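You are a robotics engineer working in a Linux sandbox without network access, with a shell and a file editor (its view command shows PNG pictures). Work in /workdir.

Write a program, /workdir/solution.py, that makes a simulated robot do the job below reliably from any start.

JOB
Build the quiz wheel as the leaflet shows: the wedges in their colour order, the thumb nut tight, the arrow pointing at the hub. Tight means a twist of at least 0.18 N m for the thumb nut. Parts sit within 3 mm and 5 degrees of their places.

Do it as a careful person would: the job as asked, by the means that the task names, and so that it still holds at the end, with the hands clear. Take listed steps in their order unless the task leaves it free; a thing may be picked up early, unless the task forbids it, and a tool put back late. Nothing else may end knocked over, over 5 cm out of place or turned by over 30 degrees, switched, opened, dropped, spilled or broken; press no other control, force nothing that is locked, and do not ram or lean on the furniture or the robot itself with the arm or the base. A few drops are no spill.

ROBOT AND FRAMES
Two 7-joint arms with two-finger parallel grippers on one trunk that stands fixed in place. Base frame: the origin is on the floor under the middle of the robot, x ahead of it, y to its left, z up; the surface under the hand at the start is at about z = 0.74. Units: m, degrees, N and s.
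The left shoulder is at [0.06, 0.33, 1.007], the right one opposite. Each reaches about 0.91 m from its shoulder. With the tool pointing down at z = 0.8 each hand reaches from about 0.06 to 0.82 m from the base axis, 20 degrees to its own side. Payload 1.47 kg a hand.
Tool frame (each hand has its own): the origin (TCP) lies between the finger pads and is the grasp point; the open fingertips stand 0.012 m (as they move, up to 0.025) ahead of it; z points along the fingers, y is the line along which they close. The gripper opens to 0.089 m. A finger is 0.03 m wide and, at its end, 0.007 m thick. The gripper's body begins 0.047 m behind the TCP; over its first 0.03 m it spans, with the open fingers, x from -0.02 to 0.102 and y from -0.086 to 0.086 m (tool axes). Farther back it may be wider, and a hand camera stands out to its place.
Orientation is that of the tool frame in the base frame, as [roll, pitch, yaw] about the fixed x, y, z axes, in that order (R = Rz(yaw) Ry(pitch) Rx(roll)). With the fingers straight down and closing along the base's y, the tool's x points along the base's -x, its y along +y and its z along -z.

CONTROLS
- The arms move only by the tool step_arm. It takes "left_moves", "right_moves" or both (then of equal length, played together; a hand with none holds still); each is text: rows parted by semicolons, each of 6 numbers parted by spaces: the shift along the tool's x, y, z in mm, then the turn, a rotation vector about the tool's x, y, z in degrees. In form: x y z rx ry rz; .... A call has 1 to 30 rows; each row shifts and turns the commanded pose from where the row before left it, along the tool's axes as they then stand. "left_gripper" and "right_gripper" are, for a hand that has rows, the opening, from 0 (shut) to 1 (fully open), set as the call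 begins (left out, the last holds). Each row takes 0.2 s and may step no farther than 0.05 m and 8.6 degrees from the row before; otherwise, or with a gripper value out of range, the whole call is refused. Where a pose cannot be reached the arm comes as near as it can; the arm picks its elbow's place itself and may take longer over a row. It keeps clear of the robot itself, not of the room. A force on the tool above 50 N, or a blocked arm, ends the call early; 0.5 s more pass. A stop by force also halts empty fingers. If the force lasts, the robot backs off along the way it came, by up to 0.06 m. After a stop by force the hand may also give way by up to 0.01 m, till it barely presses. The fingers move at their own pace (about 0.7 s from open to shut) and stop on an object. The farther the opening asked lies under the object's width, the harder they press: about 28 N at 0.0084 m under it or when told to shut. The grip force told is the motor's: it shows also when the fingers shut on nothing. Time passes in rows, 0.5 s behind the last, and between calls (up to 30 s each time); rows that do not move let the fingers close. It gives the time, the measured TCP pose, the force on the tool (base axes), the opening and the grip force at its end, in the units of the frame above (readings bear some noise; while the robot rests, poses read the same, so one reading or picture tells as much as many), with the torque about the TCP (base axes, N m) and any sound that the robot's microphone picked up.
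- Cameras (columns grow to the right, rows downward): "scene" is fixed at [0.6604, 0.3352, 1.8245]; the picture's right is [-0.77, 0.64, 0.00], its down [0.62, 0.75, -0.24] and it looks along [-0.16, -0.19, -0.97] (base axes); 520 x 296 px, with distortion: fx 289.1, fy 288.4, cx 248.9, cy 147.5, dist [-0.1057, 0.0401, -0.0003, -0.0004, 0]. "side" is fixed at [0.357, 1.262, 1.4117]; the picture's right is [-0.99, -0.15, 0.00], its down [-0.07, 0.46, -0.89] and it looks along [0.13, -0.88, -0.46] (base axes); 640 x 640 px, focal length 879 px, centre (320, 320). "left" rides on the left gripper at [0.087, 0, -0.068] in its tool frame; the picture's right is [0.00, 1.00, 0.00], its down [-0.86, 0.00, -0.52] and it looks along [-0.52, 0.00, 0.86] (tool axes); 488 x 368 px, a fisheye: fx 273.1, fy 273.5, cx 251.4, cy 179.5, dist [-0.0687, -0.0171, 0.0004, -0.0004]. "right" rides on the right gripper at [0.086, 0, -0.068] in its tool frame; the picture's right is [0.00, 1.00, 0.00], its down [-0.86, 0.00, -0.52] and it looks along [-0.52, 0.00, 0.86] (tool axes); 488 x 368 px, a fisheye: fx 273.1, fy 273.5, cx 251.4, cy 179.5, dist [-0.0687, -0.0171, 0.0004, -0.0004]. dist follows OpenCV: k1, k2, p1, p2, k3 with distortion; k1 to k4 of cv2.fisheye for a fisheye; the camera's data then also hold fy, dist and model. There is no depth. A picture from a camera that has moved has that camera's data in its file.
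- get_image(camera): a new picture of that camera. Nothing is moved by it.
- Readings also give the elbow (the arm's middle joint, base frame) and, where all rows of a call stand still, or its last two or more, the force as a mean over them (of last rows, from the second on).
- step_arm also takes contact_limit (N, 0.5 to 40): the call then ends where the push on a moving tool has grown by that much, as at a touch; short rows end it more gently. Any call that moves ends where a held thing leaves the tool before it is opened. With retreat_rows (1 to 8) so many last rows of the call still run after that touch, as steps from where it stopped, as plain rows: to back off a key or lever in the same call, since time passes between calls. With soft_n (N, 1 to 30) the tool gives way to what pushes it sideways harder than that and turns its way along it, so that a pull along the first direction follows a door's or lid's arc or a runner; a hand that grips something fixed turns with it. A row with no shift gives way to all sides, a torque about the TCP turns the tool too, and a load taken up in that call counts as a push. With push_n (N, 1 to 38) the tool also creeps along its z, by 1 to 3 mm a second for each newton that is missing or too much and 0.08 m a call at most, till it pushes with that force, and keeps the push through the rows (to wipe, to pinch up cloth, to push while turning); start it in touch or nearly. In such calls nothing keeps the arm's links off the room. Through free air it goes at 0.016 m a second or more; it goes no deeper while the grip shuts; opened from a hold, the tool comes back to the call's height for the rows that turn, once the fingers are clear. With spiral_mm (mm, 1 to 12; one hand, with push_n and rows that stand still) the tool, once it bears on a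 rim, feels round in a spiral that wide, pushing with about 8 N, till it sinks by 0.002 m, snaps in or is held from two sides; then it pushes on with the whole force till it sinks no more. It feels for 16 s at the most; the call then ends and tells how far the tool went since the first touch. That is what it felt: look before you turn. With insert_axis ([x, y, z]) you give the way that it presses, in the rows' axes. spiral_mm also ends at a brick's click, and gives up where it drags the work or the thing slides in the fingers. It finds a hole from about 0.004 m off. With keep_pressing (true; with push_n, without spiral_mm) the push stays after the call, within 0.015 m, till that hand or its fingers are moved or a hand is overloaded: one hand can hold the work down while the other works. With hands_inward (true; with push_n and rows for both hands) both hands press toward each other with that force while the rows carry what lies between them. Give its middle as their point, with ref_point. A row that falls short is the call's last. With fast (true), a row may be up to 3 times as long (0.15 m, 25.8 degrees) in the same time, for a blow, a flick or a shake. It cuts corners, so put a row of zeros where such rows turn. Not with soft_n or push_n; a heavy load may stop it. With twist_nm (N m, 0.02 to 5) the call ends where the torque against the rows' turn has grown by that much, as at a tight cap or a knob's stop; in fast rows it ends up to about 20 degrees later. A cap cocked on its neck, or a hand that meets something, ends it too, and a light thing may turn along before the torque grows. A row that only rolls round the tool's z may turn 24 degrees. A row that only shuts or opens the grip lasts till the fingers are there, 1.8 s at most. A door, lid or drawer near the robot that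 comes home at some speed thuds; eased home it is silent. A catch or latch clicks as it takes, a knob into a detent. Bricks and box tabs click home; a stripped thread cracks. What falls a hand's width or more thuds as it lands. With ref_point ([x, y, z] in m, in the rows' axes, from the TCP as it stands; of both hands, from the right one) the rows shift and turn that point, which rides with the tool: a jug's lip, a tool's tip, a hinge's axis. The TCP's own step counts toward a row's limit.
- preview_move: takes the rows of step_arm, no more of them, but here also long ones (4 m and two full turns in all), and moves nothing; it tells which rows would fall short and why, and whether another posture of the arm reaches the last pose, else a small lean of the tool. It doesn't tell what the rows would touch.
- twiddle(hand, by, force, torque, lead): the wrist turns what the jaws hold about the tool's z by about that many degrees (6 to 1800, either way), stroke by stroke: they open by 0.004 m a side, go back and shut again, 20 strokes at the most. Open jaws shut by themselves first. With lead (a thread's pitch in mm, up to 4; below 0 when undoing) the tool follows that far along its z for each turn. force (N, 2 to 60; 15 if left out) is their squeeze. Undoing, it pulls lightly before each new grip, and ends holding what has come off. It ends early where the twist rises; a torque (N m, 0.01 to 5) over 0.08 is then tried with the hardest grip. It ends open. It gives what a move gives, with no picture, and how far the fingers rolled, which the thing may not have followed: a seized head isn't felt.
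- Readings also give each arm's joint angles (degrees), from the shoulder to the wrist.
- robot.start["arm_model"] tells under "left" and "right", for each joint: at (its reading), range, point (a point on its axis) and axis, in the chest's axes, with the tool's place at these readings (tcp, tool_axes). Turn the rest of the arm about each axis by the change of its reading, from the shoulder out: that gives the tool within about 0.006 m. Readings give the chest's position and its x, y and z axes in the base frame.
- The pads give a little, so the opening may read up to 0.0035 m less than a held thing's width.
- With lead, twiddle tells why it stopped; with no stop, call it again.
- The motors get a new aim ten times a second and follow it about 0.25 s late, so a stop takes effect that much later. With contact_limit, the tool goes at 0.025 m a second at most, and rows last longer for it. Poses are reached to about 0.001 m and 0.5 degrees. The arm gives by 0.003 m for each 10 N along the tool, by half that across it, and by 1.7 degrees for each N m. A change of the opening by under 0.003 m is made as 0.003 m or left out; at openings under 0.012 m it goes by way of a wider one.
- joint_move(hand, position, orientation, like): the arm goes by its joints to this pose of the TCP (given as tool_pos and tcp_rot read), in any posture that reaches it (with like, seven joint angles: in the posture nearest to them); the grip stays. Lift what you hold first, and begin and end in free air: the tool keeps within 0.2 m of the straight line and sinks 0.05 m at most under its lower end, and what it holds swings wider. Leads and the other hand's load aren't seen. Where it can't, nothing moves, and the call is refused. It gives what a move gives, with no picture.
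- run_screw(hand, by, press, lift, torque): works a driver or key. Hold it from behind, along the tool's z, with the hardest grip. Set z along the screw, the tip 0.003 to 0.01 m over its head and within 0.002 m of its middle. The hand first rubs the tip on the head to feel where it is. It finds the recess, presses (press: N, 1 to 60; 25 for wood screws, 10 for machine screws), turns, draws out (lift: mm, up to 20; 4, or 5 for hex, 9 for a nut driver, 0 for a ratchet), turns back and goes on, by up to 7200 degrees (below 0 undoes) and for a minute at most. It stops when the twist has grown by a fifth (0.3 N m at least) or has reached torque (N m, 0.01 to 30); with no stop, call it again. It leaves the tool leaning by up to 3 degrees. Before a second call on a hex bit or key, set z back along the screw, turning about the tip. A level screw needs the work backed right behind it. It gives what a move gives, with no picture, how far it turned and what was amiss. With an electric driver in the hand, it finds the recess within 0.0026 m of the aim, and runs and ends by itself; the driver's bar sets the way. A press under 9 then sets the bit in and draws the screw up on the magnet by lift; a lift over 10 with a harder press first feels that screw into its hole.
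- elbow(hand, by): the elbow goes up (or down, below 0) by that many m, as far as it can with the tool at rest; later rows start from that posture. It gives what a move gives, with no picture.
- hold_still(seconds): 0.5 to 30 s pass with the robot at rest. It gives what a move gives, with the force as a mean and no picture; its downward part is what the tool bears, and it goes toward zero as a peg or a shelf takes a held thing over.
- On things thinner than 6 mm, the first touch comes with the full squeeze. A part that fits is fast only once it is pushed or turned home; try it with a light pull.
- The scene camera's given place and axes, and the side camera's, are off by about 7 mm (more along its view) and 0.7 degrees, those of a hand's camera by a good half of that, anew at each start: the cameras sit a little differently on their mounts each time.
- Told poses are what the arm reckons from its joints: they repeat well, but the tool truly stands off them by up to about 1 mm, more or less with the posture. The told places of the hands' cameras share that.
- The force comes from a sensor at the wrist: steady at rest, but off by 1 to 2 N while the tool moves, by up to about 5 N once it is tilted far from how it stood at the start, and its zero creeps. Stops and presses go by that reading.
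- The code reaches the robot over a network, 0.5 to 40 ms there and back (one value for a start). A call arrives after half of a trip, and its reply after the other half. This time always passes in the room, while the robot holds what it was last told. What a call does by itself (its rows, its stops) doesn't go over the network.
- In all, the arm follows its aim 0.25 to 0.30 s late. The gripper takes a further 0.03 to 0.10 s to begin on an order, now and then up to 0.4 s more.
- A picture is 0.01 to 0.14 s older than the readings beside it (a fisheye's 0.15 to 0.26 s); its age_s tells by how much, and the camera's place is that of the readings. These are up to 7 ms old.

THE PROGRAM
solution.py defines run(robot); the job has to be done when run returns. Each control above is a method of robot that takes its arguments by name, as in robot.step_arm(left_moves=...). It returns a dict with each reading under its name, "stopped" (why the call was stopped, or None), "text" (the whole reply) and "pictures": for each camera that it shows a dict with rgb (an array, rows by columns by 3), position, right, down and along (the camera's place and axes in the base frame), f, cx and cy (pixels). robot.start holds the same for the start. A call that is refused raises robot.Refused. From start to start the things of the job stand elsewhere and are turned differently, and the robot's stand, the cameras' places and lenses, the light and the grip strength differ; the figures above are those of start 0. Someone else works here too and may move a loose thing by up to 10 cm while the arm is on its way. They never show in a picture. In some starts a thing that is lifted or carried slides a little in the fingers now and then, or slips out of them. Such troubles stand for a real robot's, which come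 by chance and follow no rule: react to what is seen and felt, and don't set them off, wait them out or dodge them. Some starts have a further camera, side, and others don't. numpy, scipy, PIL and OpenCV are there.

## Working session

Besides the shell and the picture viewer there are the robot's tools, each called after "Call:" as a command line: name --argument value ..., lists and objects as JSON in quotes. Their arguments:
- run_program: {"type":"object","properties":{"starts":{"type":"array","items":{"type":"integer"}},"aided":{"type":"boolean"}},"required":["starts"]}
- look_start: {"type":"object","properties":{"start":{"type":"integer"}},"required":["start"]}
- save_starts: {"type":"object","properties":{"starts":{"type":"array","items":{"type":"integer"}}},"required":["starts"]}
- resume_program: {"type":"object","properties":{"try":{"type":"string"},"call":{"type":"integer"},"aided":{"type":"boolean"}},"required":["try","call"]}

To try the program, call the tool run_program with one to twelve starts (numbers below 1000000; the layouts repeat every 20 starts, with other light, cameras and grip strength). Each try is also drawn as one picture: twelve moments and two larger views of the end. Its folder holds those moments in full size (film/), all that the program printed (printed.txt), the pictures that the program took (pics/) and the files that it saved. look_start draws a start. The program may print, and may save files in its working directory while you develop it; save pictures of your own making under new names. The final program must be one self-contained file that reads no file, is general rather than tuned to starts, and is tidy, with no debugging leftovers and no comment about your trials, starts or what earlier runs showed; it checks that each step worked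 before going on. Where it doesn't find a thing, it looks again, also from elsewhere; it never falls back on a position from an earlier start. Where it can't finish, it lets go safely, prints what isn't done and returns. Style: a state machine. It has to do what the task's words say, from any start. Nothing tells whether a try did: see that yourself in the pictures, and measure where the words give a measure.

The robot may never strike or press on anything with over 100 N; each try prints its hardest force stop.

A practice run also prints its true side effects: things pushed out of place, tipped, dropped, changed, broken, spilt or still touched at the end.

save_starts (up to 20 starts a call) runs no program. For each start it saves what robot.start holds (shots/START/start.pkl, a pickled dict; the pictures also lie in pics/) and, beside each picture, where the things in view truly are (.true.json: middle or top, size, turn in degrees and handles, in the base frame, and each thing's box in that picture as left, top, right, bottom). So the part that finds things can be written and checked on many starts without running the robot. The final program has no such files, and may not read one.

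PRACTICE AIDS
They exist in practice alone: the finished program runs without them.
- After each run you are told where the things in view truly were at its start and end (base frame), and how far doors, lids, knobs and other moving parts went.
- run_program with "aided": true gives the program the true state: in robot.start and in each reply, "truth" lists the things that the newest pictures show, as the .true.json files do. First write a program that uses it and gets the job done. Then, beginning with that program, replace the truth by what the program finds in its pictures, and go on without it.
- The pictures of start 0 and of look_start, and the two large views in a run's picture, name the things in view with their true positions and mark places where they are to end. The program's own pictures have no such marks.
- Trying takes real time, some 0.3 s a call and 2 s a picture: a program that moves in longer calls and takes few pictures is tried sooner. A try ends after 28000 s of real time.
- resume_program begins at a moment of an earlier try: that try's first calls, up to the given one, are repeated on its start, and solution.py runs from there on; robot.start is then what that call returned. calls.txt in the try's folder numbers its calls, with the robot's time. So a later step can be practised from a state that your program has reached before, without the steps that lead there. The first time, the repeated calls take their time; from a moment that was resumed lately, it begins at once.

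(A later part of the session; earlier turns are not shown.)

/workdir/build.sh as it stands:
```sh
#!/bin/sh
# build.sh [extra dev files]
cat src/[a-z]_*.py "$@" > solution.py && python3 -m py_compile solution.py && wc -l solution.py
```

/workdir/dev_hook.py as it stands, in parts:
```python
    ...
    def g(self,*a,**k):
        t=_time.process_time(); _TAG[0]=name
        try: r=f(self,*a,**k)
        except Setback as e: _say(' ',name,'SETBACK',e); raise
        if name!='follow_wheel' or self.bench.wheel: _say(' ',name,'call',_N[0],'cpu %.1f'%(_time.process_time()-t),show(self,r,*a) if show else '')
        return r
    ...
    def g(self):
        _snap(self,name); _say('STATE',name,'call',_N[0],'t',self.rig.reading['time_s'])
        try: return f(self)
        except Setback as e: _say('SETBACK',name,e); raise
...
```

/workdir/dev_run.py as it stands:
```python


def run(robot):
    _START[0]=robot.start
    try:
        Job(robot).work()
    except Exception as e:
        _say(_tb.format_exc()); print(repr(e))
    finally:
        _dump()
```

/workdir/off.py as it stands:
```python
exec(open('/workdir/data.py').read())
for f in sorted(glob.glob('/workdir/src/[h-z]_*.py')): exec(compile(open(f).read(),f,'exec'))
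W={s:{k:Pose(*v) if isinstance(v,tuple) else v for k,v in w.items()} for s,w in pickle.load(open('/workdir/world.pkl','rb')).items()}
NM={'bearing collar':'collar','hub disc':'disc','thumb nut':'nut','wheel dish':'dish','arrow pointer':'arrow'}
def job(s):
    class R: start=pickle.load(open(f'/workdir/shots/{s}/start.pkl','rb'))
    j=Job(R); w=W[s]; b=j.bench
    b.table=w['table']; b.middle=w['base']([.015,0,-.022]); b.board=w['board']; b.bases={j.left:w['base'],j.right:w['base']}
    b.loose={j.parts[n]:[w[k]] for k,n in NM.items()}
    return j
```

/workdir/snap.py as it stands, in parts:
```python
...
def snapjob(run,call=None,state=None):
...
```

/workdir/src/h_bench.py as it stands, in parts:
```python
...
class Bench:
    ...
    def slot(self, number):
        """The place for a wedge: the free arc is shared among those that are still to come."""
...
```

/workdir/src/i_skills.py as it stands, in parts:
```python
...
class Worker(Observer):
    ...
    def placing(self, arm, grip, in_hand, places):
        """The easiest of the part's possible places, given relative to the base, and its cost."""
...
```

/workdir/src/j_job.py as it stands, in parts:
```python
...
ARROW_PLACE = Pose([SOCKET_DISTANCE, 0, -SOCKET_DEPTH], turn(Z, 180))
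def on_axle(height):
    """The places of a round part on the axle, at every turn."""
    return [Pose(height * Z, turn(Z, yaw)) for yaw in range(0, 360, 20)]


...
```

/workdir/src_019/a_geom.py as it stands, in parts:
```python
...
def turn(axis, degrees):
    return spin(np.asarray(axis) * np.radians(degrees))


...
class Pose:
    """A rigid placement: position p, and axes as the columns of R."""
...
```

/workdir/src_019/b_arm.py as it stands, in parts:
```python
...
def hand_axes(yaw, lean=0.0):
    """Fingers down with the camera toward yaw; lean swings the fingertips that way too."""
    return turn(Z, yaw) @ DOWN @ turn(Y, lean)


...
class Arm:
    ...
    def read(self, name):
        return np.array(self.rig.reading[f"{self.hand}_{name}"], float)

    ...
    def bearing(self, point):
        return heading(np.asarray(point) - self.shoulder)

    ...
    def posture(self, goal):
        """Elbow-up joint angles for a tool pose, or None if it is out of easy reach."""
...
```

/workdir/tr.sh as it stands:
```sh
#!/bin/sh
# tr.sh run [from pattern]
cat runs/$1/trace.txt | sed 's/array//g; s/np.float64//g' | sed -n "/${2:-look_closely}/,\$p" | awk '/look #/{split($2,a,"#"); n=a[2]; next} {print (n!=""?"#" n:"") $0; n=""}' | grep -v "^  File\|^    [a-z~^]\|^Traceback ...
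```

```bash
cd /workdir && cat snap.py; cat > t42.py <<'EOF'
exec(open('snap.py').read())
j=snapjob('019_start102')
if isinstance(j,tuple): j=j[0]
b=j.bench
print(b.middle)
def cost(arm,part,places,grips):
    return min(g.cost+j.placing(arm,g,g.in_hand,places)[1] for g in grips)
for (x,y,yaw,mx,my) in [(.66,.013,12,.61,0),(.70,0.0,0,.61,0),(.69,.10,0,.61,.05),(.69,-.05,0,.61,0.05),(.28,.08,0,.41,.09),(.30,0,0,.41,.09),(.45,.19,0,.45,.1),(.5,-.19,0,.5,-.1),(.64,.05,180,.56,.05)]:
    R=turn(Z,yaw); base=Pose(np.array([x,y,.762])-R@[.015,0,0],R); b.bases={j.left:base,j.right:base}; b.middle=np.array([mx,my,.74]); b.wheel={}
    out=[]
    for n,h in (('collar',0),('dish',.012),('disc',.0425),('nut',.06)):
        p=j.parts[n]; out.append('%s %.1f'%(n,cost(j.right,p,on_axle(h),[g for g in p.grips if g.cost<3][:40:3])))
    p=j.parts['green wedge']
    out.append('wedges '+' '.join('%.1f'%cost(j.left,p,[b.slot(k)],[g for g in p.grips if g.opening>.025]) for k in range(8)))
    p=j.parts['arrow']
    out.append('arrow '+' '.join('%.1f'%cost(a,p,[ARROW_PLACE],[g for g in p.grips if g.kind=='head']) for a in (j.left,j.right)))
    a=j.left if y>0 else j.right
    out.append('feel %s'%[aa.posture(Pose(base([0,0,.11]),hand_axes(aa.bearing(base.p)))) is not None for aa in (j.left,j.right)])
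    print(x,y,yaw,' | '.join(out))
EOF
python3 t42.py
```

```text
exec(open('/workdir/off.py').read())
def snapjob(run,call=None,state=None):
    S=pickle.load(open(f'/workdir/runs/{run}/snap.pkl','rb'))
    if call is None: call=max(k for k in S if state in (None,S[k]['state']))
    s=S[call]; n=int(run.split('start')[1].split('_')[0])
    class R: start=pickle.load(open(f'/workdir/shots/{n%20}/start.pkl','rb'))
    for k,v in s['start'].items(): R.start[k]=v
    j=Job(R); b=j.bench; P=lambda q:q and Pose(*q)
    b.table=s['table']; b.middle=np.array(s['middle']); b.board=P(s['board']); b.bases={getattr(j,h):P(p) for h,p in s['bases'].items()}
    b.loose={j.parts[k]:[P(p) for p in v] for k,v in s['loose'].items()}; b.built={j.parts[k]:P(p) for k,p in s['built'] if k in('collar','dish','disc','nut','arrow')}; b.wheel={(k if isinstance(k,int) else i-2):P(p) for i,(k,p) in enumerate(s['built']) if k not in('collar','dish','disc','nut','arrow')}
    for h,(e,g,aim,held) in s['arms'].items():
        a=getattr(j,h); a.camera.error=np.array(e); a.camera.gain=np.array(g); a.aim=P(aim)
        if held:
            p=j.parts[held[0]]; j.held[a]=Held(p,p.grips[held[1]],P(held[3])); j.held[a].pose=P(held[2])
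    return j
[ 0.53 -0.09  0.74]
0.66 0.013 12 collar 0.0 | dish 0.0 | disc 0.0 | nut 0.0 | wedges 0.1 0.3 1.0 0.4 0.1 0.0 5.3 0.0 | arrow 0.7 0.7 | feel [True, True]
0.7 0.0 0 collar 0.0 | dish 0.0 | disc 0.0 | nut inf | wedges 5.3 0.2 0.7 0.6 0.1 5.3 5.3 5.3 | arrow inf inf | feel [True, True]
0.69 0.1 0 collar 1.1 | dish inf | disc 1.1 | nut inf | wedges 0.0 0.1 0.6 0.7 0.2 0.0 0.0 0.0 | arrow 1.6 inf | feel [True, False]
0.69 -0.05 0 collar 0.0 | dish 0.0 | disc 0.0 | nut 0.0 | wedges 5.3 0.2 0.8 0.5 5.4 5.3 5.3 5.3 | arrow 2.8 1.6 | feel [False, True]
0.28 0.08 0 collar 0.0 | dish 0.0 | disc 0.0 | nut 0.0 | wedges 0.1 0.4 1.0 0.2 0.0 0.0 0.0 0.0 | arrow 0.0 0.0 | feel [True, True]
0.3 0 0 collar 0.0 | dish 0.0 | disc 0.0 | nut 0.0 | wedges 0.1 0.4 0.9 0.2 0.0 0.0 0.0 0.0 | arrow 0.0 0.0 | feel [True, True]
0.45 0.19 0 collar 0.0 | dish 0.0 | disc 0.0 | nut 0.0 | wedges 0.0 0.1 0.6 0.7 0.2 0.0 0.0 0.0 | arrow 0.0 0.2 | feel [True, True]
0.5 -0.19 0 collar 0.0 | dish 0.0 | disc 0.0 | nut 0.0 | wedges 0.1 0.4 1.0 0.3 0.0 0.0 5.3 0.0 | arrow 0.7 0.0 | feel [True, True]
0.64 0.05 180 collar 0.0 | dish 0.0 | disc 0.0 | nut inf | wedges 0.1 0.0 0.0 0.2 0.0 0.2 0.7 0.6 | arrow 0.0 0.0 | feel [True, True]
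```

```bash
cd /workdir && ./build.sh dev_hook.py dev_run.py; python3 -c "import solution"
```

```text
2058 solution.py
```

Call:
run_program --starts '[120,121,122,123,126,129,131,134,136,137,138,139]' --aided true

```text
start 120: the program ran to its end; ended at 3512 s after 1866 calls; force stops 0; side effects: none; picture: runs/022_start120/film.png
truly, at the start (base frame, m): quiz wheel base middle [0.564, 0.042, 0.782], turned -88.0 degrees; bearing collar middle [0.557, -0.099, 0.758], turned -115.0 degrees; wheel dish middle [0.62, -0.242, 0.767], turned 89.0 degrees; blue wedge middle [0.657, 0.338, 0.761], turned -92.0 degrees; yellow wedge middle [0.685, 0.195, 0.761], turned 22.0 degrees; red wedge middle [0.462, 0.238, 0.761], turned -98.0 degrees; green wedge middle [0.462, 0.338, 0.761], turned -84.0 degrees; blue wedge middle [0.56, 0.338, 0.761], turned -99.0 degrees; yellow wedge middle [0.559, 0.238, 0.761], turned -93.0 degrees; red wedge middle [0.607, 0.499, 0.76], turned -64.0 degrees; green wedge middle [0.453, 0.481, 0.761], turned 46.0 degrees; hub disc middle [0.621, -0.087, 0.756], turned -79.0 degrees; arrow pointer middle [0.431, -0.375, 0.755], turned -56.0 degrees; thumb nut middle [0.483, -0.322, 0.76], turned -40.0 degrees; wedge board middle [0.56, 0.338, 0.744], turned -90.0 degrees; wheel parts board middle [0.58, -0.241, 0.758], turned -91.0 degrees
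truly, at the end (base frame, m): quiz wheel base middle [0.564, 0.042, 0.782], turned -88.0 degrees; bearing collar middle [0.549, 0.042, 0.768], turned -71.0 degrees; wheel dish middle [0.549, 0.041, 0.789], turned 113.0 degrees; blue wedge middle [0.606, 0.042, 0.792], turned -87.0 degrees; yellow wedge middle [0.507, 0.08, 0.792], turned 48.0 degrees; red wedge middle [0.551, -0.016, 0.792], turned -178.0 degrees; green wedge middle [0.51, -0.001, 0.792], turned 138.0 degrees; blue wedge middle [0.491, 0.039, 0.792], turned 93.0 degrees; yellow wedge middle [0.591, 0.002, 0.792], turned -132.0 degrees; red wedge middle [0.547, 0.099, 0.792], turned 3.0 degrees; green wedge middle [0.588, 0.085, 0.792], turned -42.0 degrees; hub disc middle [0.549, 0.042, 0.81], turned 40.0 degrees; arrow pointer middle [0.653, 0.045, 0.781], turned -88.0 degrees; thumb nut middle [0.549, 0.042, 0.822], turned -60.0 degrees; wedge board middle [0.56, 0.338, 0.744], turned -90.0 degrees; wheel parts board middle [0.58, -0.241, 0.758], turned -91.0 degrees
Setback while trying to put the hub disc on: the disc is nowhere in view.
Setback while trying to put the hub disc on: the disc is nowhere in view.
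Setback while trying to put the hub disc on: the disc is nowhere in view.
Setback while trying to put the hub disc on: the disc is nowhere in view.
Setback while trying to put the hub disc on: the disc is nowhere in view.
Setback while trying to put the hub disc on: the disc is nowhere in view.
Setback while trying to put the hub disc on: the disc is nowhere in view.
Setback while trying to put the hub disc on: the disc is nowhere in view.
Setback while trying to put the hub disc on: the disc is nowhere in view.
Not done: put the hub disc on; start the thumb nut on its thread; tighten the thumb nut; stand the arrow in its socket; check the finished wheel

start 121: the program ran to its end; ended at 1087 s after 570 calls; force stops 0; side effects: none; picture: runs/022_start121/film.png
truly, at the start (base frame, m): quiz wheel base middle [0.458, 0.106, 0.782], turned -90.0 degrees; bearing collar middle [0.454, -0.03, 0.754], turned 118.0 degrees; wheel dish middle [0.488, -0.186, 0.767], turned 95.0 degrees; blue wedge middle [0.6, 0.402, 0.761], turned 28.0 degrees; yellow wedge middle [0.584, 0.269, 0.761], turned -17.0 degrees; red wedge middle [0.313, 0.294, 0.761], turned -10.0 degrees; green wedge middle [0.362, 0.388, 0.761], turned -84.0 degrees; blue wedge middle [0.46, 0.388, 0.761], turned -99.0 degrees; yellow wedge middle [0.427, 0.28, 0.761], turned 164.0 degrees; red wedge middle [0.506, 0.574, 0.757], turned 142.0 degrees; green wedge middle [0.314, 0.564, 0.753], turned -62.0 degrees; hub disc middle [0.347, -0.048, 0.756], turned 154.0 degrees; arrow pointer middle [0.312, -0.348, 0.753], turned -42.0 degrees; thumb nut middle [0.34, -0.196, 0.76], turned -110.0 degrees; wedge board middle [0.46, 0.388, 0.744], turned -90.0 degrees; wheel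 parts board middle [0.448, -0.19, 0.758], turned -85.0 degrees
truly, at the end (base frame, m): quiz wheel base middle [0.458, 0.107, 0.782], turned -90.0 degrees; bearing collar middle [0.443, 0.107, 0.768], turned -118.0 degrees; wheel dish middle [0.443, 0.107, 0.789], turned 135.0 degrees; blue wedge middle [0.385, 0.109, 0.792], turned 89.0 degrees; yellow wedge middle [0.403, 0.149, 0.792], turned 44.0 degrees; red wedge middle [0.444, 0.164, 0.792], turned 0.0 degrees; green wedge middle [0.484, 0.147, 0.792], turned -45.0 degrees; blue wedge middle [0.499, 0.106, 0.792], turned -91.0 degrees; yellow wedge middle [0.482, 0.064, 0.792], turned -137.0 degrees; red wedge middle [0.44, 0.05, 0.792], turned 179.0 degrees; green wedge middle [0.401, 0.068, 0.792], turned 134.0 degrees; hub disc middle [0.443, 0.107, 0.81], turned 152.0 degrees; arrow pointer middle [0.547, 0.106, 0.781], turned -90.0 degrees; thumb nut middle [0.443, 0.107, 0.822], turned -139.0 degrees; wedge board middle [0.46, 0.388, 0.744], turned -90.0 degrees; wheel parts board middle [0.448, -0.19, 0.758], turned -85.0 degrees
The wheel is built.

start 122: the program ran to its end; ended at 1173 s after 635 calls; force stops 0; side effects: none; picture: runs/022_start122/film.png
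truly, at the start (base frame, m): quiz wheel base middle [0.529, -0.085, 0.782], turned -94.0 degrees; bearing collar middle [0.538, -0.241, 0.758], turned 85.0 degrees; wheel dish middle [0.543, -0.38, 0.767], turned 94.0 degrees; blue wedge middle [0.606, 0.178, 0.761], turned -93.0 degrees; yellow wedge middle [0.604, 0.078, 0.761], turned -92.0 degrees; red wedge middle [0.368, 0.085, 0.761], turned 91.0 degrees; green wedge middle [0.41, 0.182, 0.761], turned -85.0 degrees; blue wedge middle [0.508, 0.18, 0.761], turned -100.0 degrees; yellow wedge middle [0.506, 0.08, 0.761], turned -94.0 degrees; red wedge middle [0.511, 0.316, 0.761], turned 169.0 degrees; green wedge middle [0.4, 0.359, 0.753], turned -63.0 degrees; hub disc middle [0.383, -0.352, 0.756], turned 94.0 degrees; arrow pointer middle [0.406, -0.231, 0.749], turned 94.0 degrees; thumb nut middle [0.388, -0.422, 0.76], turned 94.0 degrees; wedge board middle [0.508, 0.18, 0.744], turned -91.0 degrees
truly, at the end (base frame, m): quiz wheel base middle [0.469, -0.072, 0.782], turned -93.0 degrees; bearing collar middle [0.454, -0.071, 0.768], turned 60.0 degrees; wheel dish middle [0.454, -0.071, 0.789], turned 132.0 degrees; blue wedge middle [0.51, -0.077, 0.792], turned -94.0 degrees; yellow wedge middle [0.489, -0.117, 0.792], turned -141.0 degrees; red wedge middle [0.447, -0.129, 0.792], turned 174.0 degrees; green wedge middle [0.497, -0.033, 0.792], turned -49.0 degrees; blue wedge middle [0.396, -0.065, 0.792], turned 85.0 degrees; yellow wedge middle [0.417, -0.026, 0.792], turned 40.0 degrees; red wedge middle [0.458, -0.013, 0.792], turned -5.0 degrees; green wedge middle [0.409, -0.107, 0.792], turned 129.0 degrees; hub disc middle [0.454, -0.072, 0.81], turned -149.0 degrees; arrow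 pointer middle [0.558, -0.077, 0.781], turned -93.0 degrees; thumb nut middle [0.454, -0.072, 0.822], turned 61.0 degrees; wheel parts board middle [0.503, -0.383, 0.758], turned -86.0 degrees; wedge board middle [0.508, 0.18, 0.744], turned -91.0 degrees
Setback while trying to find the base and the parts: the views of the base do not agree.
Setback while trying to stand the arrow in its socket: the arrow had to be moved before it can be gripped well.
The wheel is built.

start 123: the program ran to its end; ended at 1166 s after 650 calls; force stops 0; side effects: none; picture: runs/022_start123/film.png
truly, at the start (base frame, m): quiz wheel base middle [0.516, -0.058, 0.782], turned -91.0 degrees; bearing collar middle [0.509, -0.185, 0.754], turned -99.0 degrees; wheel dish middle [0.595, -0.348, 0.767], turned 87.0 degrees; blue wedge middle [0.657, 0.245, 0.761], turned -87.0 degrees; yellow wedge middle [0.666, 0.145, 0.761], turned -86.0 degrees; red wedge middle [0.446, 0.111, 0.761], turned 122.0 degrees; green wedge middle [0.462, 0.228, 0.761], turned -79.0 degrees; blue wedge middle [0.559, 0.237, 0.761], turned -94.0 degrees; yellow wedge middle [0.568, 0.137, 0.761], turned -88.0 degrees; red wedge middle [0.555, 0.41, 0.758], turned -149.0 degrees; green wedge middle [0.454, 0.374, 0.761], turned -165.0 degrees; hub disc middle [0.589, -0.205, 0.756], turned 70.0 degrees; arrow pointer middle [0.432, -0.436, 0.791], turned 177.0 degrees; thumb nut middle [0.457, -0.354, 0.76], turned -58.0 degrees; wheel parts board middle [0.555, -0.346, 0.758], turned -93.0 degrees; wedge board middle [0.56, 0.237, 0.744], turned -85.0 degrees
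truly, at the end (base frame, m): quiz wheel base middle [0.514, -0.058, 0.782], turned -91.0 degrees; bearing collar middle [0.499, -0.058, 0.768], turned 30.0 degrees; wheel dish middle [0.499, -0.057, 0.789], turned 124.0 degrees; blue wedge middle [0.557, -0.058, 0.792], turned -92.0 degrees; yellow wedge middle [0.46, -0.015, 0.792], turned 45.0 degrees; red wedge middle [0.496, -0.115, 0.792], turned 178.0 degrees; green wedge middle [0.541, -0.017, 0.792], turned -45.0 degrees; blue wedge middle [0.442, -0.055, 0.792], turned 89.0 degrees; yellow wedge middle [0.537, -0.101, 0.792], turned -138.0 degrees; red wedge middle [0.501, 0.001, 0.792], turned 0.0 degrees; green wedge middle [0.456, -0.096, 0.792], turned 133.0 degrees; hub disc middle [0.5, -0.057, 0.81], turned 108.0 degrees; arrow pointer middle [0.603, -0.059, 0.782], turned -91.0 degrees; thumb nut middle [0.499, -0.057, 0.822], turned -63.0 degrees; wheel parts board middle [0.555, -0.346, 0.758], turned -93.0 degrees; wedge board middle [0.56, 0.237, 0.744], turned -85.0 degrees
Setback while trying to lay the wedges in their colour order: the yellow wedge is not where it was.
Setback while trying to lay the wedges in their colour order: the blue wedge slipped out of the fingers.
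The wheel is built.

start 126: the program ran to its end; ended at 1054 s after 555 calls; force stops 0; side effects: none; picture: runs/022_start126/film.png
truly, at the start (base frame, m): quiz wheel base middle [0.503, -0.003, 0.782], turned -93.0 degrees; bearing collar middle [0.4, -0.132, 0.753], turned 66.0 degrees; wheel dish middle [0.55, -0.292, 0.767], turned 90.0 degrees; blue wedge middle [0.6, 0.278, 0.761], turned -96.0 degrees; yellow wedge middle [0.593, 0.179, 0.761], turned -95.0 degrees; red wedge middle [0.357, 0.2, 0.761], turned 176.0 degrees; green wedge middle [0.405, 0.293, 0.761], turned -89.0 degrees; blue wedge middle [0.502, 0.286, 0.761], turned -104.0 degrees; yellow wedge middle [0.495, 0.186, 0.761], turned -97.0 degrees; red wedge middle [0.516, 0.424, 0.761], turned -133.0 degrees; green wedge middle [0.395, 0.433, 0.761], turned -150.0 degrees; hub disc middle [0.392, -0.252, 0.756], turned 90.0 degrees; arrow pointer middle [0.36, -0.453, 0.754], turned 69.0 degrees; thumb nut middle [0.392, -0.322, 0.76], turned 90.0 degrees; wedge board middle [0.503, 0.285, 0.744], turned -94.0 degrees; wheel parts board middle [0.51, -0.292, 0.758], turned -90.0 degrees
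truly, at the end (base frame, m): quiz wheel base middle [0.503, -0.004, 0.782], turned -93.0 degrees; bearing collar middle [0.488, -0.003, 0.768], turned 21.0 degrees; wheel dish middle [0.488, -0.003, 0.789], turned 128.0 degrees; blue wedge middle [0.43, -0.003, 0.792], turned 92.0 degrees; yellow wedge middle [0.448, 0.039, 0.792], turned 45.0 degrees; red wedge middle [0.488, 0.055, 0.792], turned 0.0 degrees; green wedge middle [0.447, -0.044, 0.792], turned 137.0 degrees; blue wedge middle [0.545, -0.003, 0.792], turned -91.0 degrees; yellow wedge middle [0.528, -0.044, 0.792], turned -135.0 degrees; red wedge middle [0.487, -0.061, 0.792], turned -179.0 degrees; green wedge middle [0.528, 0.039, 0.792], turned -45.0 degrees; hub disc middle [0.488, -0.003, 0.81], turned 126.0 degrees; arrow pointer middle [0.592, -0.008, 0.781], turned -93.0 degrees; thumb nut middle [0.488, -0.003, 0.822], turned 114.0 degrees; wheel parts board middle [0.51, -0.292, 0.758], turned -90.0 degrees; wedge board middle [0.503, 0.285, 0.744], turned -94.0 degrees
The wheel is built.

start 129: the program ran to its end; ended at 1082 s after 577 calls; force stops 0; side effects: none; picture: runs/022_start129/film.png
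truly, at the start (base frame, m): quiz wheel base middle [0.497, -0.066, 0.782], turned -93.0 degrees; bearing collar middle [0.418, -0.213, 0.758], turned 128.0 degrees; wheel dish middle [0.548, -0.349, 0.767], turned 92.0 degrees; blue wedge middle [0.622, 0.233, 0.761], turned -94.0 degrees; yellow wedge middle [0.618, 0.133, 0.761], turned -93.0 degrees; red wedge middle [0.375, 0.099, 0.761], turned -77.0 degrees; green wedge middle [0.426, 0.241, 0.761], turned -87.0 degrees; blue wedge middle [0.524, 0.237, 0.761], turned -102.0 degrees; yellow wedge middle [0.52, 0.137, 0.761], turned -95.0 degrees; red wedge middle [0.529, 0.337, 0.761], turned -92.0 degrees; green wedge middle [0.403, 0.342, 0.761], turned 107.0 degrees; hub disc middle [0.391, -0.282, 0.756], turned 155.0 degrees; arrow pointer middle [0.392, -0.45, 0.791], turned -178.0 degrees; thumb nut middle [0.369, -0.384, 0.76], turned 178.0 degrees; wedge board middle [0.525, 0.237, 0.744], turned -92.0 degrees; wheel parts board middle [0.508, -0.35, 0.758], turned -88.0 degrees
truly, at the end (base frame, m): quiz wheel base middle [0.581, -0.052, 0.782], turned -93.0 degrees; bearing collar middle [0.566, -0.051, 0.768], turned 130.0 degrees; wheel dish middle [0.566, -0.051, 0.789], turned 134.0 degrees; blue wedge middle [0.508, -0.051, 0.792], turned 92.0 degrees; yellow wedge middle [0.607, -0.092, 0.792], turned -135.0 degrees; red wedge middle [0.565, 0.007, 0.792], turned 1.0 degrees; green wedge middle [0.526, -0.091, 0.792], turned 136.0 degrees; blue wedge middle [0.622, -0.051, 0.792], turned -90.0 degrees; yellow wedge middle [0.525, -0.01, 0.792], turned 46.0 degrees; red wedge middle [0.566, -0.108, 0.792], turned -179.0 degrees; green wedge middle [0.605, -0.009, 0.792], turned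 -44.0 degrees; hub disc middle [0.566, -0.05, 0.81], turned 132.0 degrees; arrow pointer middle [0.67, -0.056, 0.782], turned -93.0 degrees; thumb nut middle [0.566, -0.051, 0.822], turned -169.0 degrees; wheel parts board middle [0.507, -0.35, 0.758], turned -88.0 degrees; wedge board middle [0.525, 0.237, 0.744], turned -92.0 degrees
Setback while trying to find the base and the parts: the views of the base do not agree.
The wheel is built.

start 131: the program ran to its end; ended at 823 s after 523 calls; force stops 0; side effects: none; picture: runs/022_start131/film.png
truly, at the start (base frame, m): quiz wheel base middle [0.571, -0.001, 0.782], turned -85.0 degrees; bearing collar middle [0.458, -0.142, 0.754], turned 130.0 degrees; wheel dish middle [0.65, -0.292, 0.767], turned 90.0 degrees; blue wedge middle [0.745, 0.292, 0.761], turned -146.0 degrees; yellow wedge middle [0.707, 0.188, 0.761], turned -90.0 degrees; red wedge middle [0.501, 0.185, 0.761], turned 50.0 degrees; green wedge middle [0.511, 0.288, 0.761], turned -84.0 degrees; blue wedge middle [0.623, 0.288, 0.761], turned -166.0 degrees; yellow wedge middle [0.609, 0.188, 0.761], turned -93.0 degrees; red wedge middle [0.659, 0.451, 0.759], turned -32.0 degrees; green wedge middle [0.52, 0.463, 0.758], turned -16.0 degrees; hub disc middle [0.492, -0.252, 0.756], turned 90.0 degrees; arrow pointer middle [0.492, -0.389, 0.791], turned -180.0 degrees; thumb nut middle [0.492, -0.322, 0.76], turned 90.0 degrees; wedge board middle [0.61, 0.288, 0.744], turned -90.0 degrees; wheel parts board middle [0.61, -0.292, 0.758], turned -90.0 degrees
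truly, at the end (base frame, m): quiz wheel base middle [0.571, -0.001, 0.782], turned -85.0 degrees; bearing collar middle [0.556, -0.002, 0.768], turned -161.0 degrees; wheel dish middle [0.556, -0.002, 0.789], turned 115.0 degrees; blue wedge middle [0.745, 0.292, 0.761], turned -146.0 degrees; yellow wedge middle [0.597, -0.041, 0.792], turned -133.0 degrees; red wedge middle [0.554, 0.056, 0.792], turned 3.0 degrees; green wedge middle [0.595, 0.041, 0.792], turned -41.0 degrees; blue wedge middle [0.498, -0.003, 0.792], turned 92.0 degrees; yellow wedge middle [0.514, 0.038, 0.792], turned 48.0 degrees; red wedge middle [0.557, -0.059, 0.792], turned -178.0 degrees; green wedge middle [0.515, -0.042, 0.792], turned 137.0 degrees; hub disc middle [0.492, -0.252, 0.756], turned 90.0 degrees; arrow pointer middle [0.492, -0.389, 0.791], turned -180.0 degrees; thumb nut middle [0.492, -0.322, 0.76], turned 90.0 degrees; wheel parts board middle [0.61, -0.292, 0.758], turned -90.0 degrees; wedge board middle [0.61, 0.288, 0.744], turned -90.0 degrees
Setback while trying to lay the wedges in their colour order: there is no way to grip the blue wedge as it lies.
Setback while trying to lay the wedges in their colour order: there is no way to grip the blue wedge as it lies.
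Setback while trying to lay the wedges in their colour order: there is no way to grip the blue wedge as it lies.
Setback while trying to lay the wedges in their colour order: there is no way to grip the blue wedge as it lies.
Setback while trying to lay the wedges in their colour order: there is no way to grip the blue wedge as it lies.
Setback while trying to lay the wedges in their colour order: there is no way to grip the blue wedge as it lies.
Setback while trying to lay the wedges in their colour order: there is no way to grip the blue wedge as it lies.
Setback while trying to lay the wedges in their colour order: there is no way to grip the blue wedge as it lies.
Setback while trying to lay the wedges in their colour order: there is no way to grip the blue wedge as it lies.
Not done: lay the wedges in their colour order; put the hub disc on; start the thumb nut on its thread; tighten the thumb nut; stand the arrow in its socket; check the finished wheel

start 134: the program ran to its end; ended at 1003 s after 542 calls; force stops 0; side effects: none; picture: runs/022_start134/film.png
truly, at the start (base frame, m): quiz wheel base middle [0.51, 0.048, 0.782], turned -88.0 degrees; bearing collar middle [0.558, -0.086, 0.758], turned -170.0 degrees; wheel dish middle [0.541, -0.222, 0.767], turned 95.0 degrees; blue wedge middle [0.625, 0.34, 0.761], turned -90.0 degrees; yellow wedge middle [0.628, 0.24, 0.761], turned -89.0 degrees; red wedge middle [0.418, 0.203, 0.761], turned 83.0 degrees; green wedge middle [0.43, 0.335, 0.761], turned -83.0 degrees; blue wedge middle [0.528, 0.338, 0.761], turned -98.0 degrees; yellow wedge middle [0.53, 0.238, 0.761], turned -91.0 degrees; red wedge middle [0.553, 0.495, 0.76], turned -11.0 degrees; green wedge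 middle [0.388, 0.475, 0.761], turned -123.0 degrees; hub disc middle [0.38, -0.196, 0.756], turned 95.0 degrees; arrow pointer middle [0.393, -0.333, 0.791], turned -175.0 degrees; thumb nut middle [0.36, -0.276, 0.76], turned -145.0 degrees; wheel parts board middle [0.501, -0.225, 0.758], turned -85.0 degrees; wedge board middle [0.528, 0.337, 0.744], turned -88.0 degrees
truly, at the end (base frame, m): quiz wheel base middle [0.51, 0.049, 0.782], turned -88.0 degrees; bearing collar middle [0.495, 0.048, 0.768], turned -125.0 degrees; wheel dish middle [0.495, 0.049, 0.789], turned 121.0 degrees; blue wedge middle [0.437, 0.048, 0.792], turned 91.0 degrees; yellow wedge middle [0.536, 0.009, 0.792], turned -134.0 degrees; red wedge middle [0.495, -0.009, 0.792], turned -179.0 degrees; green wedge middle [0.533, 0.091, 0.792], turned -42.0 degrees; blue wedge middle [0.553, 0.049, 0.792], turned -89.0 degrees; yellow wedge middle [0.453, 0.089, 0.792], turned 47.0 degrees; red wedge middle [0.493, 0.107, 0.792], turned 2.0 degrees; green wedge middle [0.455, 0.008, 0.792], turned 136.0 degrees; hub disc middle [0.495, 0.049, 0.81], turned 35.0 degrees; arrow pointer middle [0.599, 0.051, 0.781], turned -88.0 degrees; thumb nut middle [0.495, 0.048, 0.822], turned -132.0 degrees; wedge board middle [0.528, 0.337, 0.744], turned -88.0 degrees; wheel parts board middle [0.501, -0.225, 0.758], turned -85.0 degrees
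The wheel is built.

start 136: the program ran to its end; ended at 1070 s after 570 calls; force stops 0; side effects: none; picture: runs/022_start136/film.png
truly, at the start (base frame, m): quiz wheel base middle [0.379, 0.081, 0.782], turned -94.0 degrees; bearing collar middle [0.423, -0.058, 0.758], turned 83.0 degrees; wheel dish middle [0.45, -0.192, 0.767], turned 90.0 degrees; blue wedge middle [0.507, 0.388, 0.761], turned -92.0 degrees; yellow wedge middle [0.526, 0.275, 0.761], turned 43.0 degrees; red wedge middle [0.311, 0.288, 0.761], turned -98.0 degrees; green wedge middle [0.311, 0.388, 0.761], turned -84.0 degrees; blue wedge middle [0.409, 0.388, 0.761], turned -99.0 degrees; yellow wedge middle [0.409, 0.288, 0.761], turned -93.0 degrees; red wedge middle [0.416, 0.591, 0.753], turned 18.0 degrees; green wedge middle [0.268, 0.563, 0.758], turned 2.0 degrees; hub disc middle [0.253, -0.142, 0.754], turned 77.0 degrees; arrow pointer middle [0.309, -0.334, 0.753], turned 158.0 degrees; thumb nut middle [0.292, -0.222, 0.76], turned 90.0 degrees; quiz wheel leaflet middle [0.731, 0.105, 0.873], turned -90.0 degrees; wedge board middle [0.41, 0.388, 0.744], turned -90.0 degrees
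truly, at the end (base frame, m): quiz wheel base middle [0.379, 0.082, 0.782], turned -94.0 degrees; bearing collar middle [0.364, 0.083, 0.768], turned 139.0 degrees; wheel dish middle [0.364, 0.083, 0.789], turned 130.0 degrees; blue wedge middle [0.306, 0.085, 0.792], turned 88.0 degrees; yellow wedge middle [0.402, 0.04, 0.792], turned -138.0 degrees; red wedge middle [0.365, 0.14, 0.792], turned -1.0 degrees; green wedge middle [0.406, 0.123, 0.792], turned -46.0 degrees; blue wedge middle [0.421, 0.08, 0.792], turned -93.0 degrees; yellow wedge middle [0.325, 0.125, 0.792], turned 43.0 degrees; red wedge middle [0.361, 0.026, 0.792], turned 177.0 degrees; green wedge middle [0.321, 0.044, 0.792], turned 133.0 degrees; hub disc middle [0.364, 0.083, 0.81], turned 108.0 degrees; arrow pointer middle [0.468, 0.075, 0.781], turned -94.0 degrees; thumb nut middle [0.364, 0.083, 0.822], turned 93.0 degrees; wedge board middle [0.41, 0.388, 0.744], turned -90.0 degrees; wheel parts board middle [0.41, -0.192, 0.758], turned -90.0 degrees
The wheel is built.

start 137: the program ran to its end; ended at 1074 s after 583 calls; force stops 0; side effects: none; picture: runs/022_start137/film.png
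truly, at the start (base frame, m): quiz wheel base middle [0.545, 0.048, 0.782], turned 99.0 degrees; bearing collar middle [0.528, -0.1, 0.758], turned -24.0 degrees; wheel dish middle [0.607, -0.232, 0.767], turned 93.0 degrees; blue wedge middle [0.672, 0.353, 0.761], turned 129.0 degrees; yellow wedge middle [0.657, 0.238, 0.761], turned -91.0 degrees; red wedge middle [0.462, 0.238, 0.761], turned -98.0 degrees; green wedge middle [0.462, 0.338, 0.761], turned -84.0 degrees; blue wedge middle [0.56, 0.338, 0.761], turned -99.0 degrees; yellow wedge middle [0.57, 0.218, 0.761], turned -94.0 degrees; red wedge middle [0.571, 0.48, 0.761], turned 176.0 degrees; green wedge middle [0.45, 0.445, 0.761], turned 18.0 degrees; hub disc middle [0.447, -0.2, 0.756], turned 93.0 degrees; arrow pointer middle [0.415, -0.319, 0.754], turned -32.0 degrees; thumb nut middle [0.474, -0.265, 0.76], turned -97.0 degrees; wedge board middle [0.56, 0.338, 0.744], turned -90.0 degrees; wheel parts board middle [0.567, -0.234, 0.758], turned -87.0 degrees
truly, at the end (base frame, m): quiz wheel base middle [0.545, 0.048, 0.782], turned 99.0 degrees; bearing collar middle [0.56, 0.051, 0.768], turned 26.0 degrees; wheel dish middle [0.56, 0.05, 0.789], turned 124.0 degrees; blue wedge middle [0.504, 0.041, 0.792], turned 99.0 degrees; yellow wedge middle [0.515, 0.085, 0.792], turned 55.0 degrees; red wedge middle [0.552, 0.108, 0.792], turned 10.0 degrees; green wedge middle [0.527, 0.004, 0.792], turned 145.0 degrees; blue wedge middle [0.617, 0.059, 0.792], turned -81.0 degrees; yellow wedge middle [0.606, 0.017, 0.792], turned -126.0 degrees; red wedge middle [0.57, -0.007, 0.792], turned -170.0 degrees; green wedge middle [0.595, 0.096, 0.792], turned -36.0 degrees; hub disc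 middle [0.56, 0.051, 0.81], turned 63.0 degrees; arrow pointer middle [0.456, 0.033, 0.782], turned 99.0 degrees; thumb nut middle [0.56, 0.051, 0.822], turned -90.0 degrees; wedge board middle [0.56, 0.338, 0.744], turned -90.0 degrees; wheel parts board middle [0.567, -0.234, 0.758], turned -87.0 degrees
Setback while trying to lay the wedges in their colour order: the yellow wedge slipped out of the fingers.
The wheel is built.

start 138: the program ran to its end; ended at 1092 s after 581 calls; force stops 0; side effects: none; picture: runs/022_start138/film.png
truly, at the start (base frame, m): quiz wheel base middle [0.436, 0.04, 0.782], turned -90.0 degrees; bearing collar middle [0.492, -0.083, 0.754], turned -145.0 degrees; wheel dish middle [0.45, -0.242, 0.767], turned 90.0 degrees; blue wedge middle [0.507, 0.338, 0.761], turned -92.0 degrees; yellow wedge middle [0.53, 0.233, 0.761], turned -159.0 degrees; red wedge middle [0.316, 0.198, 0.761], turned 87.0 degrees; green wedge middle [0.312, 0.338, 0.761], turned -84.0 degrees; blue wedge middle [0.41, 0.338, 0.761], turned -99.0 degrees; yellow wedge middle [0.409, 0.238, 0.761], turned -93.0 degrees; red wedge middle [0.46, 0.44, 0.761], turned -80.0 degrees; green wedge middle [0.338, 0.495, 0.76], turned -44.0 degrees; hub disc middle [0.292, -0.202, 0.756], turned 90.0 degrees; arrow pointer middle [0.304, -0.41, 0.751], turned 170.0 degrees; thumb nut middle [0.27, -0.322, 0.76], turned 179.0 degrees; wedge board middle [0.41, 0.338, 0.744], turned -90.0 degrees; wheel parts board middle [0.41, -0.242, 0.758], turned -90.0 degrees
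truly, at the end (base frame, m): quiz wheel base middle [0.436, 0.04, 0.782], turned -90.0 degrees; bearing collar middle [0.421, 0.039, 0.768], turned -5.0 degrees; wheel dish middle [0.421, 0.039, 0.789], turned 127.0 degrees; blue wedge middle [0.364, 0.041, 0.792], turned 89.0 degrees; yellow wedge middle [0.46, -0.003, 0.792], turned -136.0 degrees; red wedge middle [0.423, 0.096, 0.792], turned -1.0 degrees; green wedge middle [0.463, 0.079, 0.792], turned -46.0 degrees; blue wedge middle [0.478, 0.037, 0.792], turned -92.0 degrees; yellow wedge middle [0.382, 0.08, 0.792], turned 44.0 degrees; red wedge middle [0.419, -0.018, 0.792], turned 179.0 degrees; green wedge middle [0.379, 0.0, 0.792], turned 135.0 degrees; hub disc middle [0.421, 0.04, 0.81], turned 49.0 degrees; arrow pointer middle [0.525, 0.039, 0.781], turned -90.0 degrees; thumb nut middle [0.421, 0.04, 0.822], turned -102.0 degrees; wedge board middle [0.41, 0.338, 0.744], turned -90.0 degrees; wheel parts board middle [0.41, -0.242, 0.758], turned -90.0 degrees
Setback while trying to lay the wedges in their colour order: there is no way to grip the yellow wedge as it lies.
The wheel is built.

start 139: the program ran to its end; ended at 1072 s after 573 calls; force stops 0; side effects: none; picture: runs/022_start139/film.png
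truly, at the start (base frame, m): quiz wheel base middle [0.415, -0.052, 0.782], turned -90.0 degrees; bearing collar middle [0.26, -0.235, 0.758], turned -119.0 degrees; wheel dish middle [0.44, -0.317, 0.767], turned 95.0 degrees; blue wedge middle [0.527, 0.247, 0.761], turned 33.0 degrees; yellow wedge middle [0.534, 0.105, 0.761], turned 32.0 degrees; red wedge middle [0.272, 0.126, 0.761], turned 19.0 degrees; green wedge middle [0.311, 0.238, 0.761], turned -84.0 degrees; blue wedge middle [0.409, 0.238, 0.761], turned -99.0 degrees; yellow wedge middle [0.409, 0.138, 0.761], turned -93.0 degrees; red wedge middle [0.444, 0.374, 0.761], turned -109.0 degrees; green wedge middle [0.316, 0.392, 0.761], turned 80.0 degrees; hub disc middle [0.279, -0.291, 0.756], turned 95.0 degrees; arrow pointer middle [0.265, -0.474, 0.751], turned 137.0 degrees; thumb nut middle [0.285, -0.36, 0.76], turned 95.0 degrees; wedge board middle [0.41, 0.238, 0.744], turned -90.0 degrees; quiz wheel leaflet middle [0.767, -0.006, 0.873], turned -88.0 degrees
truly, at the end (base frame, m): quiz wheel base middle [0.415, -0.052, 0.782], turned -90.0 degrees; bearing collar middle [0.4, -0.052, 0.768], turned -119.0 degrees; wheel dish middle [0.4, -0.052, 0.789], turned 131.0 degrees; blue wedge middle [0.456, -0.06, 0.792], turned -98.0 degrees; yellow wedge middle [0.434, -0.098, 0.792], turned -143.0 degrees; red wedge middle [0.406, 0.006, 0.792], turned -6.0 degrees; green wedge middle [0.354, -0.087, 0.792], turned 128.0 degrees; blue wedge middle [0.343, -0.045, 0.792], turned 84.0 degrees; yellow wedge middle [0.364, -0.006, 0.792], turned 39.0 degrees; red wedge middle [0.392, -0.109, 0.792], turned 172.0 degrees; green wedge middle [0.444, -0.014, 0.792], turned -51.0 degrees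; hub disc middle [0.401, -0.052, 0.81], turned 56.0 degrees; arrow pointer middle [0.504, -0.052, 0.782], turned -90.0 degrees; thumb nut middle [0.4, -0.052, 0.822], turned 142.0 degrees; wheel parts board middle [0.4, -0.321, 0.758], turned -85.0 degrees; wedge board middle [0.41, 0.238, 0.744], turned -90.0 degrees
The wheel is built.
```

```bash
cd /workdir; ./tr.sh 022_start120 "STATE CHECK" 190 | head -45; echo; grep -n "SHORT" runs/022_*/trace.txt | cut -c1-420 | head
```

```text
STATE CHECK call 595 t 1113.7
#105   fit follow_base group2 sup 0.90 n224 moved [-0.2  1.   0.1] [-0.   0.   0.1]
  follow_wheel call 599 cpu 0.4 {0: '0.9/-0.4', 1: '0.6/0.4', 3: '-0.1/1.2', 4: '-1.8/2.5', 5: '-1.2/1.4', 6: '-0.9/1.8', 7: '-1.2/2.0'}
STATE WEDGES call 599 t 1118.2
#109   fit look_closely yellow sup 0.73 n420 moved [-0.6 -0.1  0.5] [-1.9  0.5  0. ]
   fit review disc sup 0.32 n140 moved [ 4.2  7.3 -9.8] [ 5.8  5.  -0.3]
  look_closely call 611 cpu 3.5 ('yellow wedge', '[512.6  74.9 779.3] yaw 138.0 tilt 1.5')
  plan_grip call 611 cpu 0.4 ('round', 'cost 0.0 lean 1 roll 138 open 27')
#110   fit take yellow sup 0.82 n99 moved [0.2 0.3 0.3] [-0.1 -0.2  0.1]
   call 616 step_arm left {'contact_limit': 4} ->  [512.7  73.3 813.6] F [-0.3, 1.1, 2.6] T [-0.15, -0.01, 0.0] w 0.0276 t 1142.4
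  take call 617 cpu 0.1 ('yellow wedge', 0.0127, ([0.9, 0. , 0. ]))
#111   fit measure_held yellow sup 0.90 n72 moved [-0.1  0.6 -0.6] [ 1.6  0.4 -1. ]
  measure_held call 622 cpu 0.2 (([1.9, 0.2, 0.6]), ([-0.1,  1.6,  1. ]), 0.0127)
   fit follow_base group2 sup 0.76 n205 moved [0.9 0.1 0. ] [-0.   0.   0.1]
   call 625 step_arm left {'contact_limit': 4} ->  [516.5  70.8 820.4] F [-2.2, 2.5, -0.2] T [-0.04, 0.09, 0.01] w 0.0127 t 1158.2
   call 626 step_arm left {'contact_limit': 4} -> row 9 (left): touch [513.9  72.3 815.4] F [-0.2, 0.7, -0.2] T [-0.08, -0.01, 0.01] w 0.0127 t 1160.5
  let_go yellow wedge [-34.   32.8  19.8] yaw 135.3 tilt 0.4 F [ 0.1  0.4 -0.5] call 627
#113   fit follow_base group2 sup 0.93 n228 moved [-0.3 -0.6  0.1] [-0.   0.  -0.1]
  follow_wheel call 635 cpu 0.5 {0: '0.9/-0.1', 1: '1.0/0.1', 2: '1.0/-0.1', 3: '0.7/0.2', 4: '-0.6/1.4', 5: '-0.5/1.3', 6: '-0.3/1.5', 7: '-0.7/2.1'}
   fit wedges yellow sup 0.95 n133 moved [0.7 0.1 0.1] [ 1.   0.1 -0.2]
STATE WEDGES call 635 t 1172.2
STATE DISC call 635 t 1172.2
   call 637 joint_move left {} ->  [349.9 439.7 999.3] F [0.3, 0.4, -0.7] T [-0.08, 0.02, 0.01] w 0.0888 t 1178.6
#115  overlook call 643 cpu 2.0 (([ 504., -247.,  739.]), '[ 579.1 -240.7  750.7] yaw -1.0 tilt 0.0', {'disc': []})
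#117  overlook call 649 cpu 7.0 (([464., -77., 739.]), '[ 579.6 -241.7  751.9] yaw -1.1 tilt 0.0', {'disc': [([ 457., -347.,  744.])]})
#121  look_closely call 668 cpu 1.4 ('disc', None)
#123  overlook call 675 cpu 1.1 (([ 444., -397.,  739.]), '[ 578.7 -239.8  750.4] yaw -1.0 tilt 0.0', {'disc': []})
#125  overlook call 681 cpu 2.1 (([ 644., -377.,  739.]), '[ 578.7 -241.2  750.5] yaw -1.1 tilt 0.0', {'disc': []})
#127  overlook call 687 cpu 9.5 (([644., -57., 739.]), '[ 579.1 -242.9  752. ] yaw -1.2 tilt 0.0', {'disc': [([807.,  72., 770.]), ([793.,  84., 770.]), ([ 910., -334.,  760.])]})
#131  look_closely call 705 cpu 32.8 ('disc', None)
#135  look_closely call 719 cpu 37.4 ('disc', None)
#139  look_closely call 739 cpu 5.9 ('disc', None)
   call 742 joint_move right {} ->  [ 350.  -439.8 1000. ] F [0.1, -0.8, 0.2] T [0.12, 0.01, 0.01] w 0.0888 t 1403.8
#141  overlook call 748 cpu 1.6 (([504., 243., 739.]), '[ 579.1 -242.9  752. ] yaw -1.2 tilt 0.0', {'disc': []})
SETBACK DISC the disc is nowhere in view
#142   fit follow_base group2 sup 0.91 n223 moved [ 0.1 -0.   0.1] [-0.  0. -0.]
  follow_wheel call 753 cpu 0.5 {0: '1.0/0.0', 1: '0.5/0.4', 2: '0.8/-0.0', 3: '0.6/0.3', 4: '-0.5/1.7', 5: '-0.5/1.4', 6: '-0.3/1.5', 7: '-0.7/2.0'}
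STATE DISC call 753 t 1417.6
#144  overlook call 760 cpu 3.1 (([ 504., -247.,  739.]), '[ 579.8 -240.1  751.9] yaw -1.0 tilt 0.0', {'disc': [([502.,  -6., 779.]), ([502.,  34., 782.]), ([595.,  42., 778.])]})
#148  look_closely call 772 cpu 3.4 ('disc', None)
#152  look_closely call 785 cpu 1.3 ('disc', None)
#156  look_closely call 797 cpu 2.4 ('disc', None)
   call 799 joint_move left {} ->  [350.1 440.2 999.3] F [0.1, 0.3, -0.6] T [-0.06, -0.02, 0.0] w 0.0888 t 1483.4
#158  overlook call 805 cpu 3.7 (([464., -77., 739.]), '[ 580.  -241.   752.4] yaw -1.0 tilt 0.0', {'disc': []})
#160  overlook call 811 cpu 2.2 (([ 444., -397.,  739.]), '[ 579.6 -239.6  751.4] yaw -1.1 tilt 0.0', {'disc': []})

runs/022_start120/trace.txt:52:   SHORT call 93 right 2 from [549.3  42.5 831.8] yaw 37.1 tilt 179.8 goal [549.3  42.5 865.1] yaw 37.1 tilt 179.8 at [549.   42.3 860.3] yaw 37.1 tilt 179.8 joints [29.1, 34.1, 10.5, 88.1, -6.9, 58.3, 4.3] F [-0.1, 0.0, 0.5] 
runs/022_start120/trace.txt:73:   SHORT call 126 right 2 from [548.8  42.1 846.9] yaw 37.4 tilt 179.9 goal [548.8  42.1 865.1] yaw 37.4 tilt 179.9 at [548.7  42.  860.5] yaw 37.3 tilt 179.8 joints [29.0, 34.0, 10.6, 88.2, -7.1, 58.2, 4.2] F [0.0, 0.3, 0.4] 
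runs/022_start120/trace.txt:277:   SHORT call 462 right 1 from [549.4  43.  865.3] yaw 37.2 tilt 179.5 goal [549.4  43.  865.3] yaw 37.2 tilt 179.5 at [548.7  42.1 859.8] yaw 37.2 tilt 179.7 joints [14.0, 37.3, 30.4, 88.0, -20.9, 60.0, 12.5] F [-0.3, -0.2, 0.6] 
runs/022_start120/trace.txt:354:   SHORT call 594 left 1 from [674.6  46.  844.7] yaw 11.1 tilt 179.0 goal [674.6  46.  844.7] yaw 11.1 tilt 179.0 at [673.   46.7 832.9] yaw 11.1 tilt 179.0 joints [173.1, -70.7, -110.2, 60.4, -62.3, 83.7, 59.4] F [0.0, 0.8, -0.3] 
runs/022_start121/trace.txt:52:   SHORT call 91 right 2 from [443.9 105.5 832.3] yaw 48.7 tilt 179.6 goal [443.9 105.5 865.1] yaw 48.7 tilt 179.6 at [443.4 105.8 860.1] yaw 48.7 tilt 179.9 joints [31.8, 28.8, 20.0, 98.0, -11.7, 55.4, 7.4] F [-0.2, -0.1, 0.3] 
runs/022_start121/trace.txt:74:   SHORT call 125 right 2 from [443.4 105.7 847.3] yaw 48.7 tilt 179.9 goal [443.4 105.7 864.9] yaw 48.7 tilt 179.9 at [443.4 105.4 859.8] yaw 48.7 tilt 179.8 joints [33.5, 28.3, 17.9, 98.5, -10.4, 54.7, 6.6] F [-0.1, -0.4, 0.4] 
runs/022_start121/trace.txt:268:   SHORT call 431 right 1 from [443.9 106.5 864.9] yaw 48.7 tilt 179.7 goal [443.9 106.5 864.9] yaw 48.7 tilt 179.7 at [443.1 105.6 859.4] yaw 48.7 tilt 179.8 joints [35.2, 28.0, 15.8, 98.6, -9.0, 54.5, 5.8] F [0.6, -0.1, 0.1] 
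runs/022_start121/trace.txt:342:   SHORT call 557 left 1 from [570.  105.5 847.3] yaw 0.3 tilt 178.6 goal [570.  105.5 847.3] yaw 0.3 tilt 178.6 at [568.5 106.5 838.4] yaw 0.3 tilt 178.5 joints [159.8, -37.8, -127.7, 102.8, -34.3, 58.5, 46.1] F [-0.1, -0.4, -0.2] 
runs/022_start122/trace.txt:79:   SHORT call 144 right 2 from [456.6 -71.9 832.2] yaw 33.1 tilt 179.9 goal [456.6 -71.9 865.2] yaw 33.1 tilt 179.9 at [456.2 -72.1 860.7] yaw 33.1 tilt 179.9 joints [32.1, 8.6, 1.0, 125.3, -0.2, 46.0, 0.1] F [0.3, -0.5, 0.3] 
runs/022_start122/trace.txt:100:   SHORT call 177 right 2 from [455.8 -71.9 847.3] yaw 33.2 tilt 179.9 goal [455.8 -71.9 865.2] yaw 33.2 tilt 179.9 at [455.4 -71.8 861.1] yaw 33.2 tilt 179.9 joints [33.0, 8.5, 0.2, 125.4, -0.2, 46.1, 0.1] F [0.2, -0.2, -0.4] 
```

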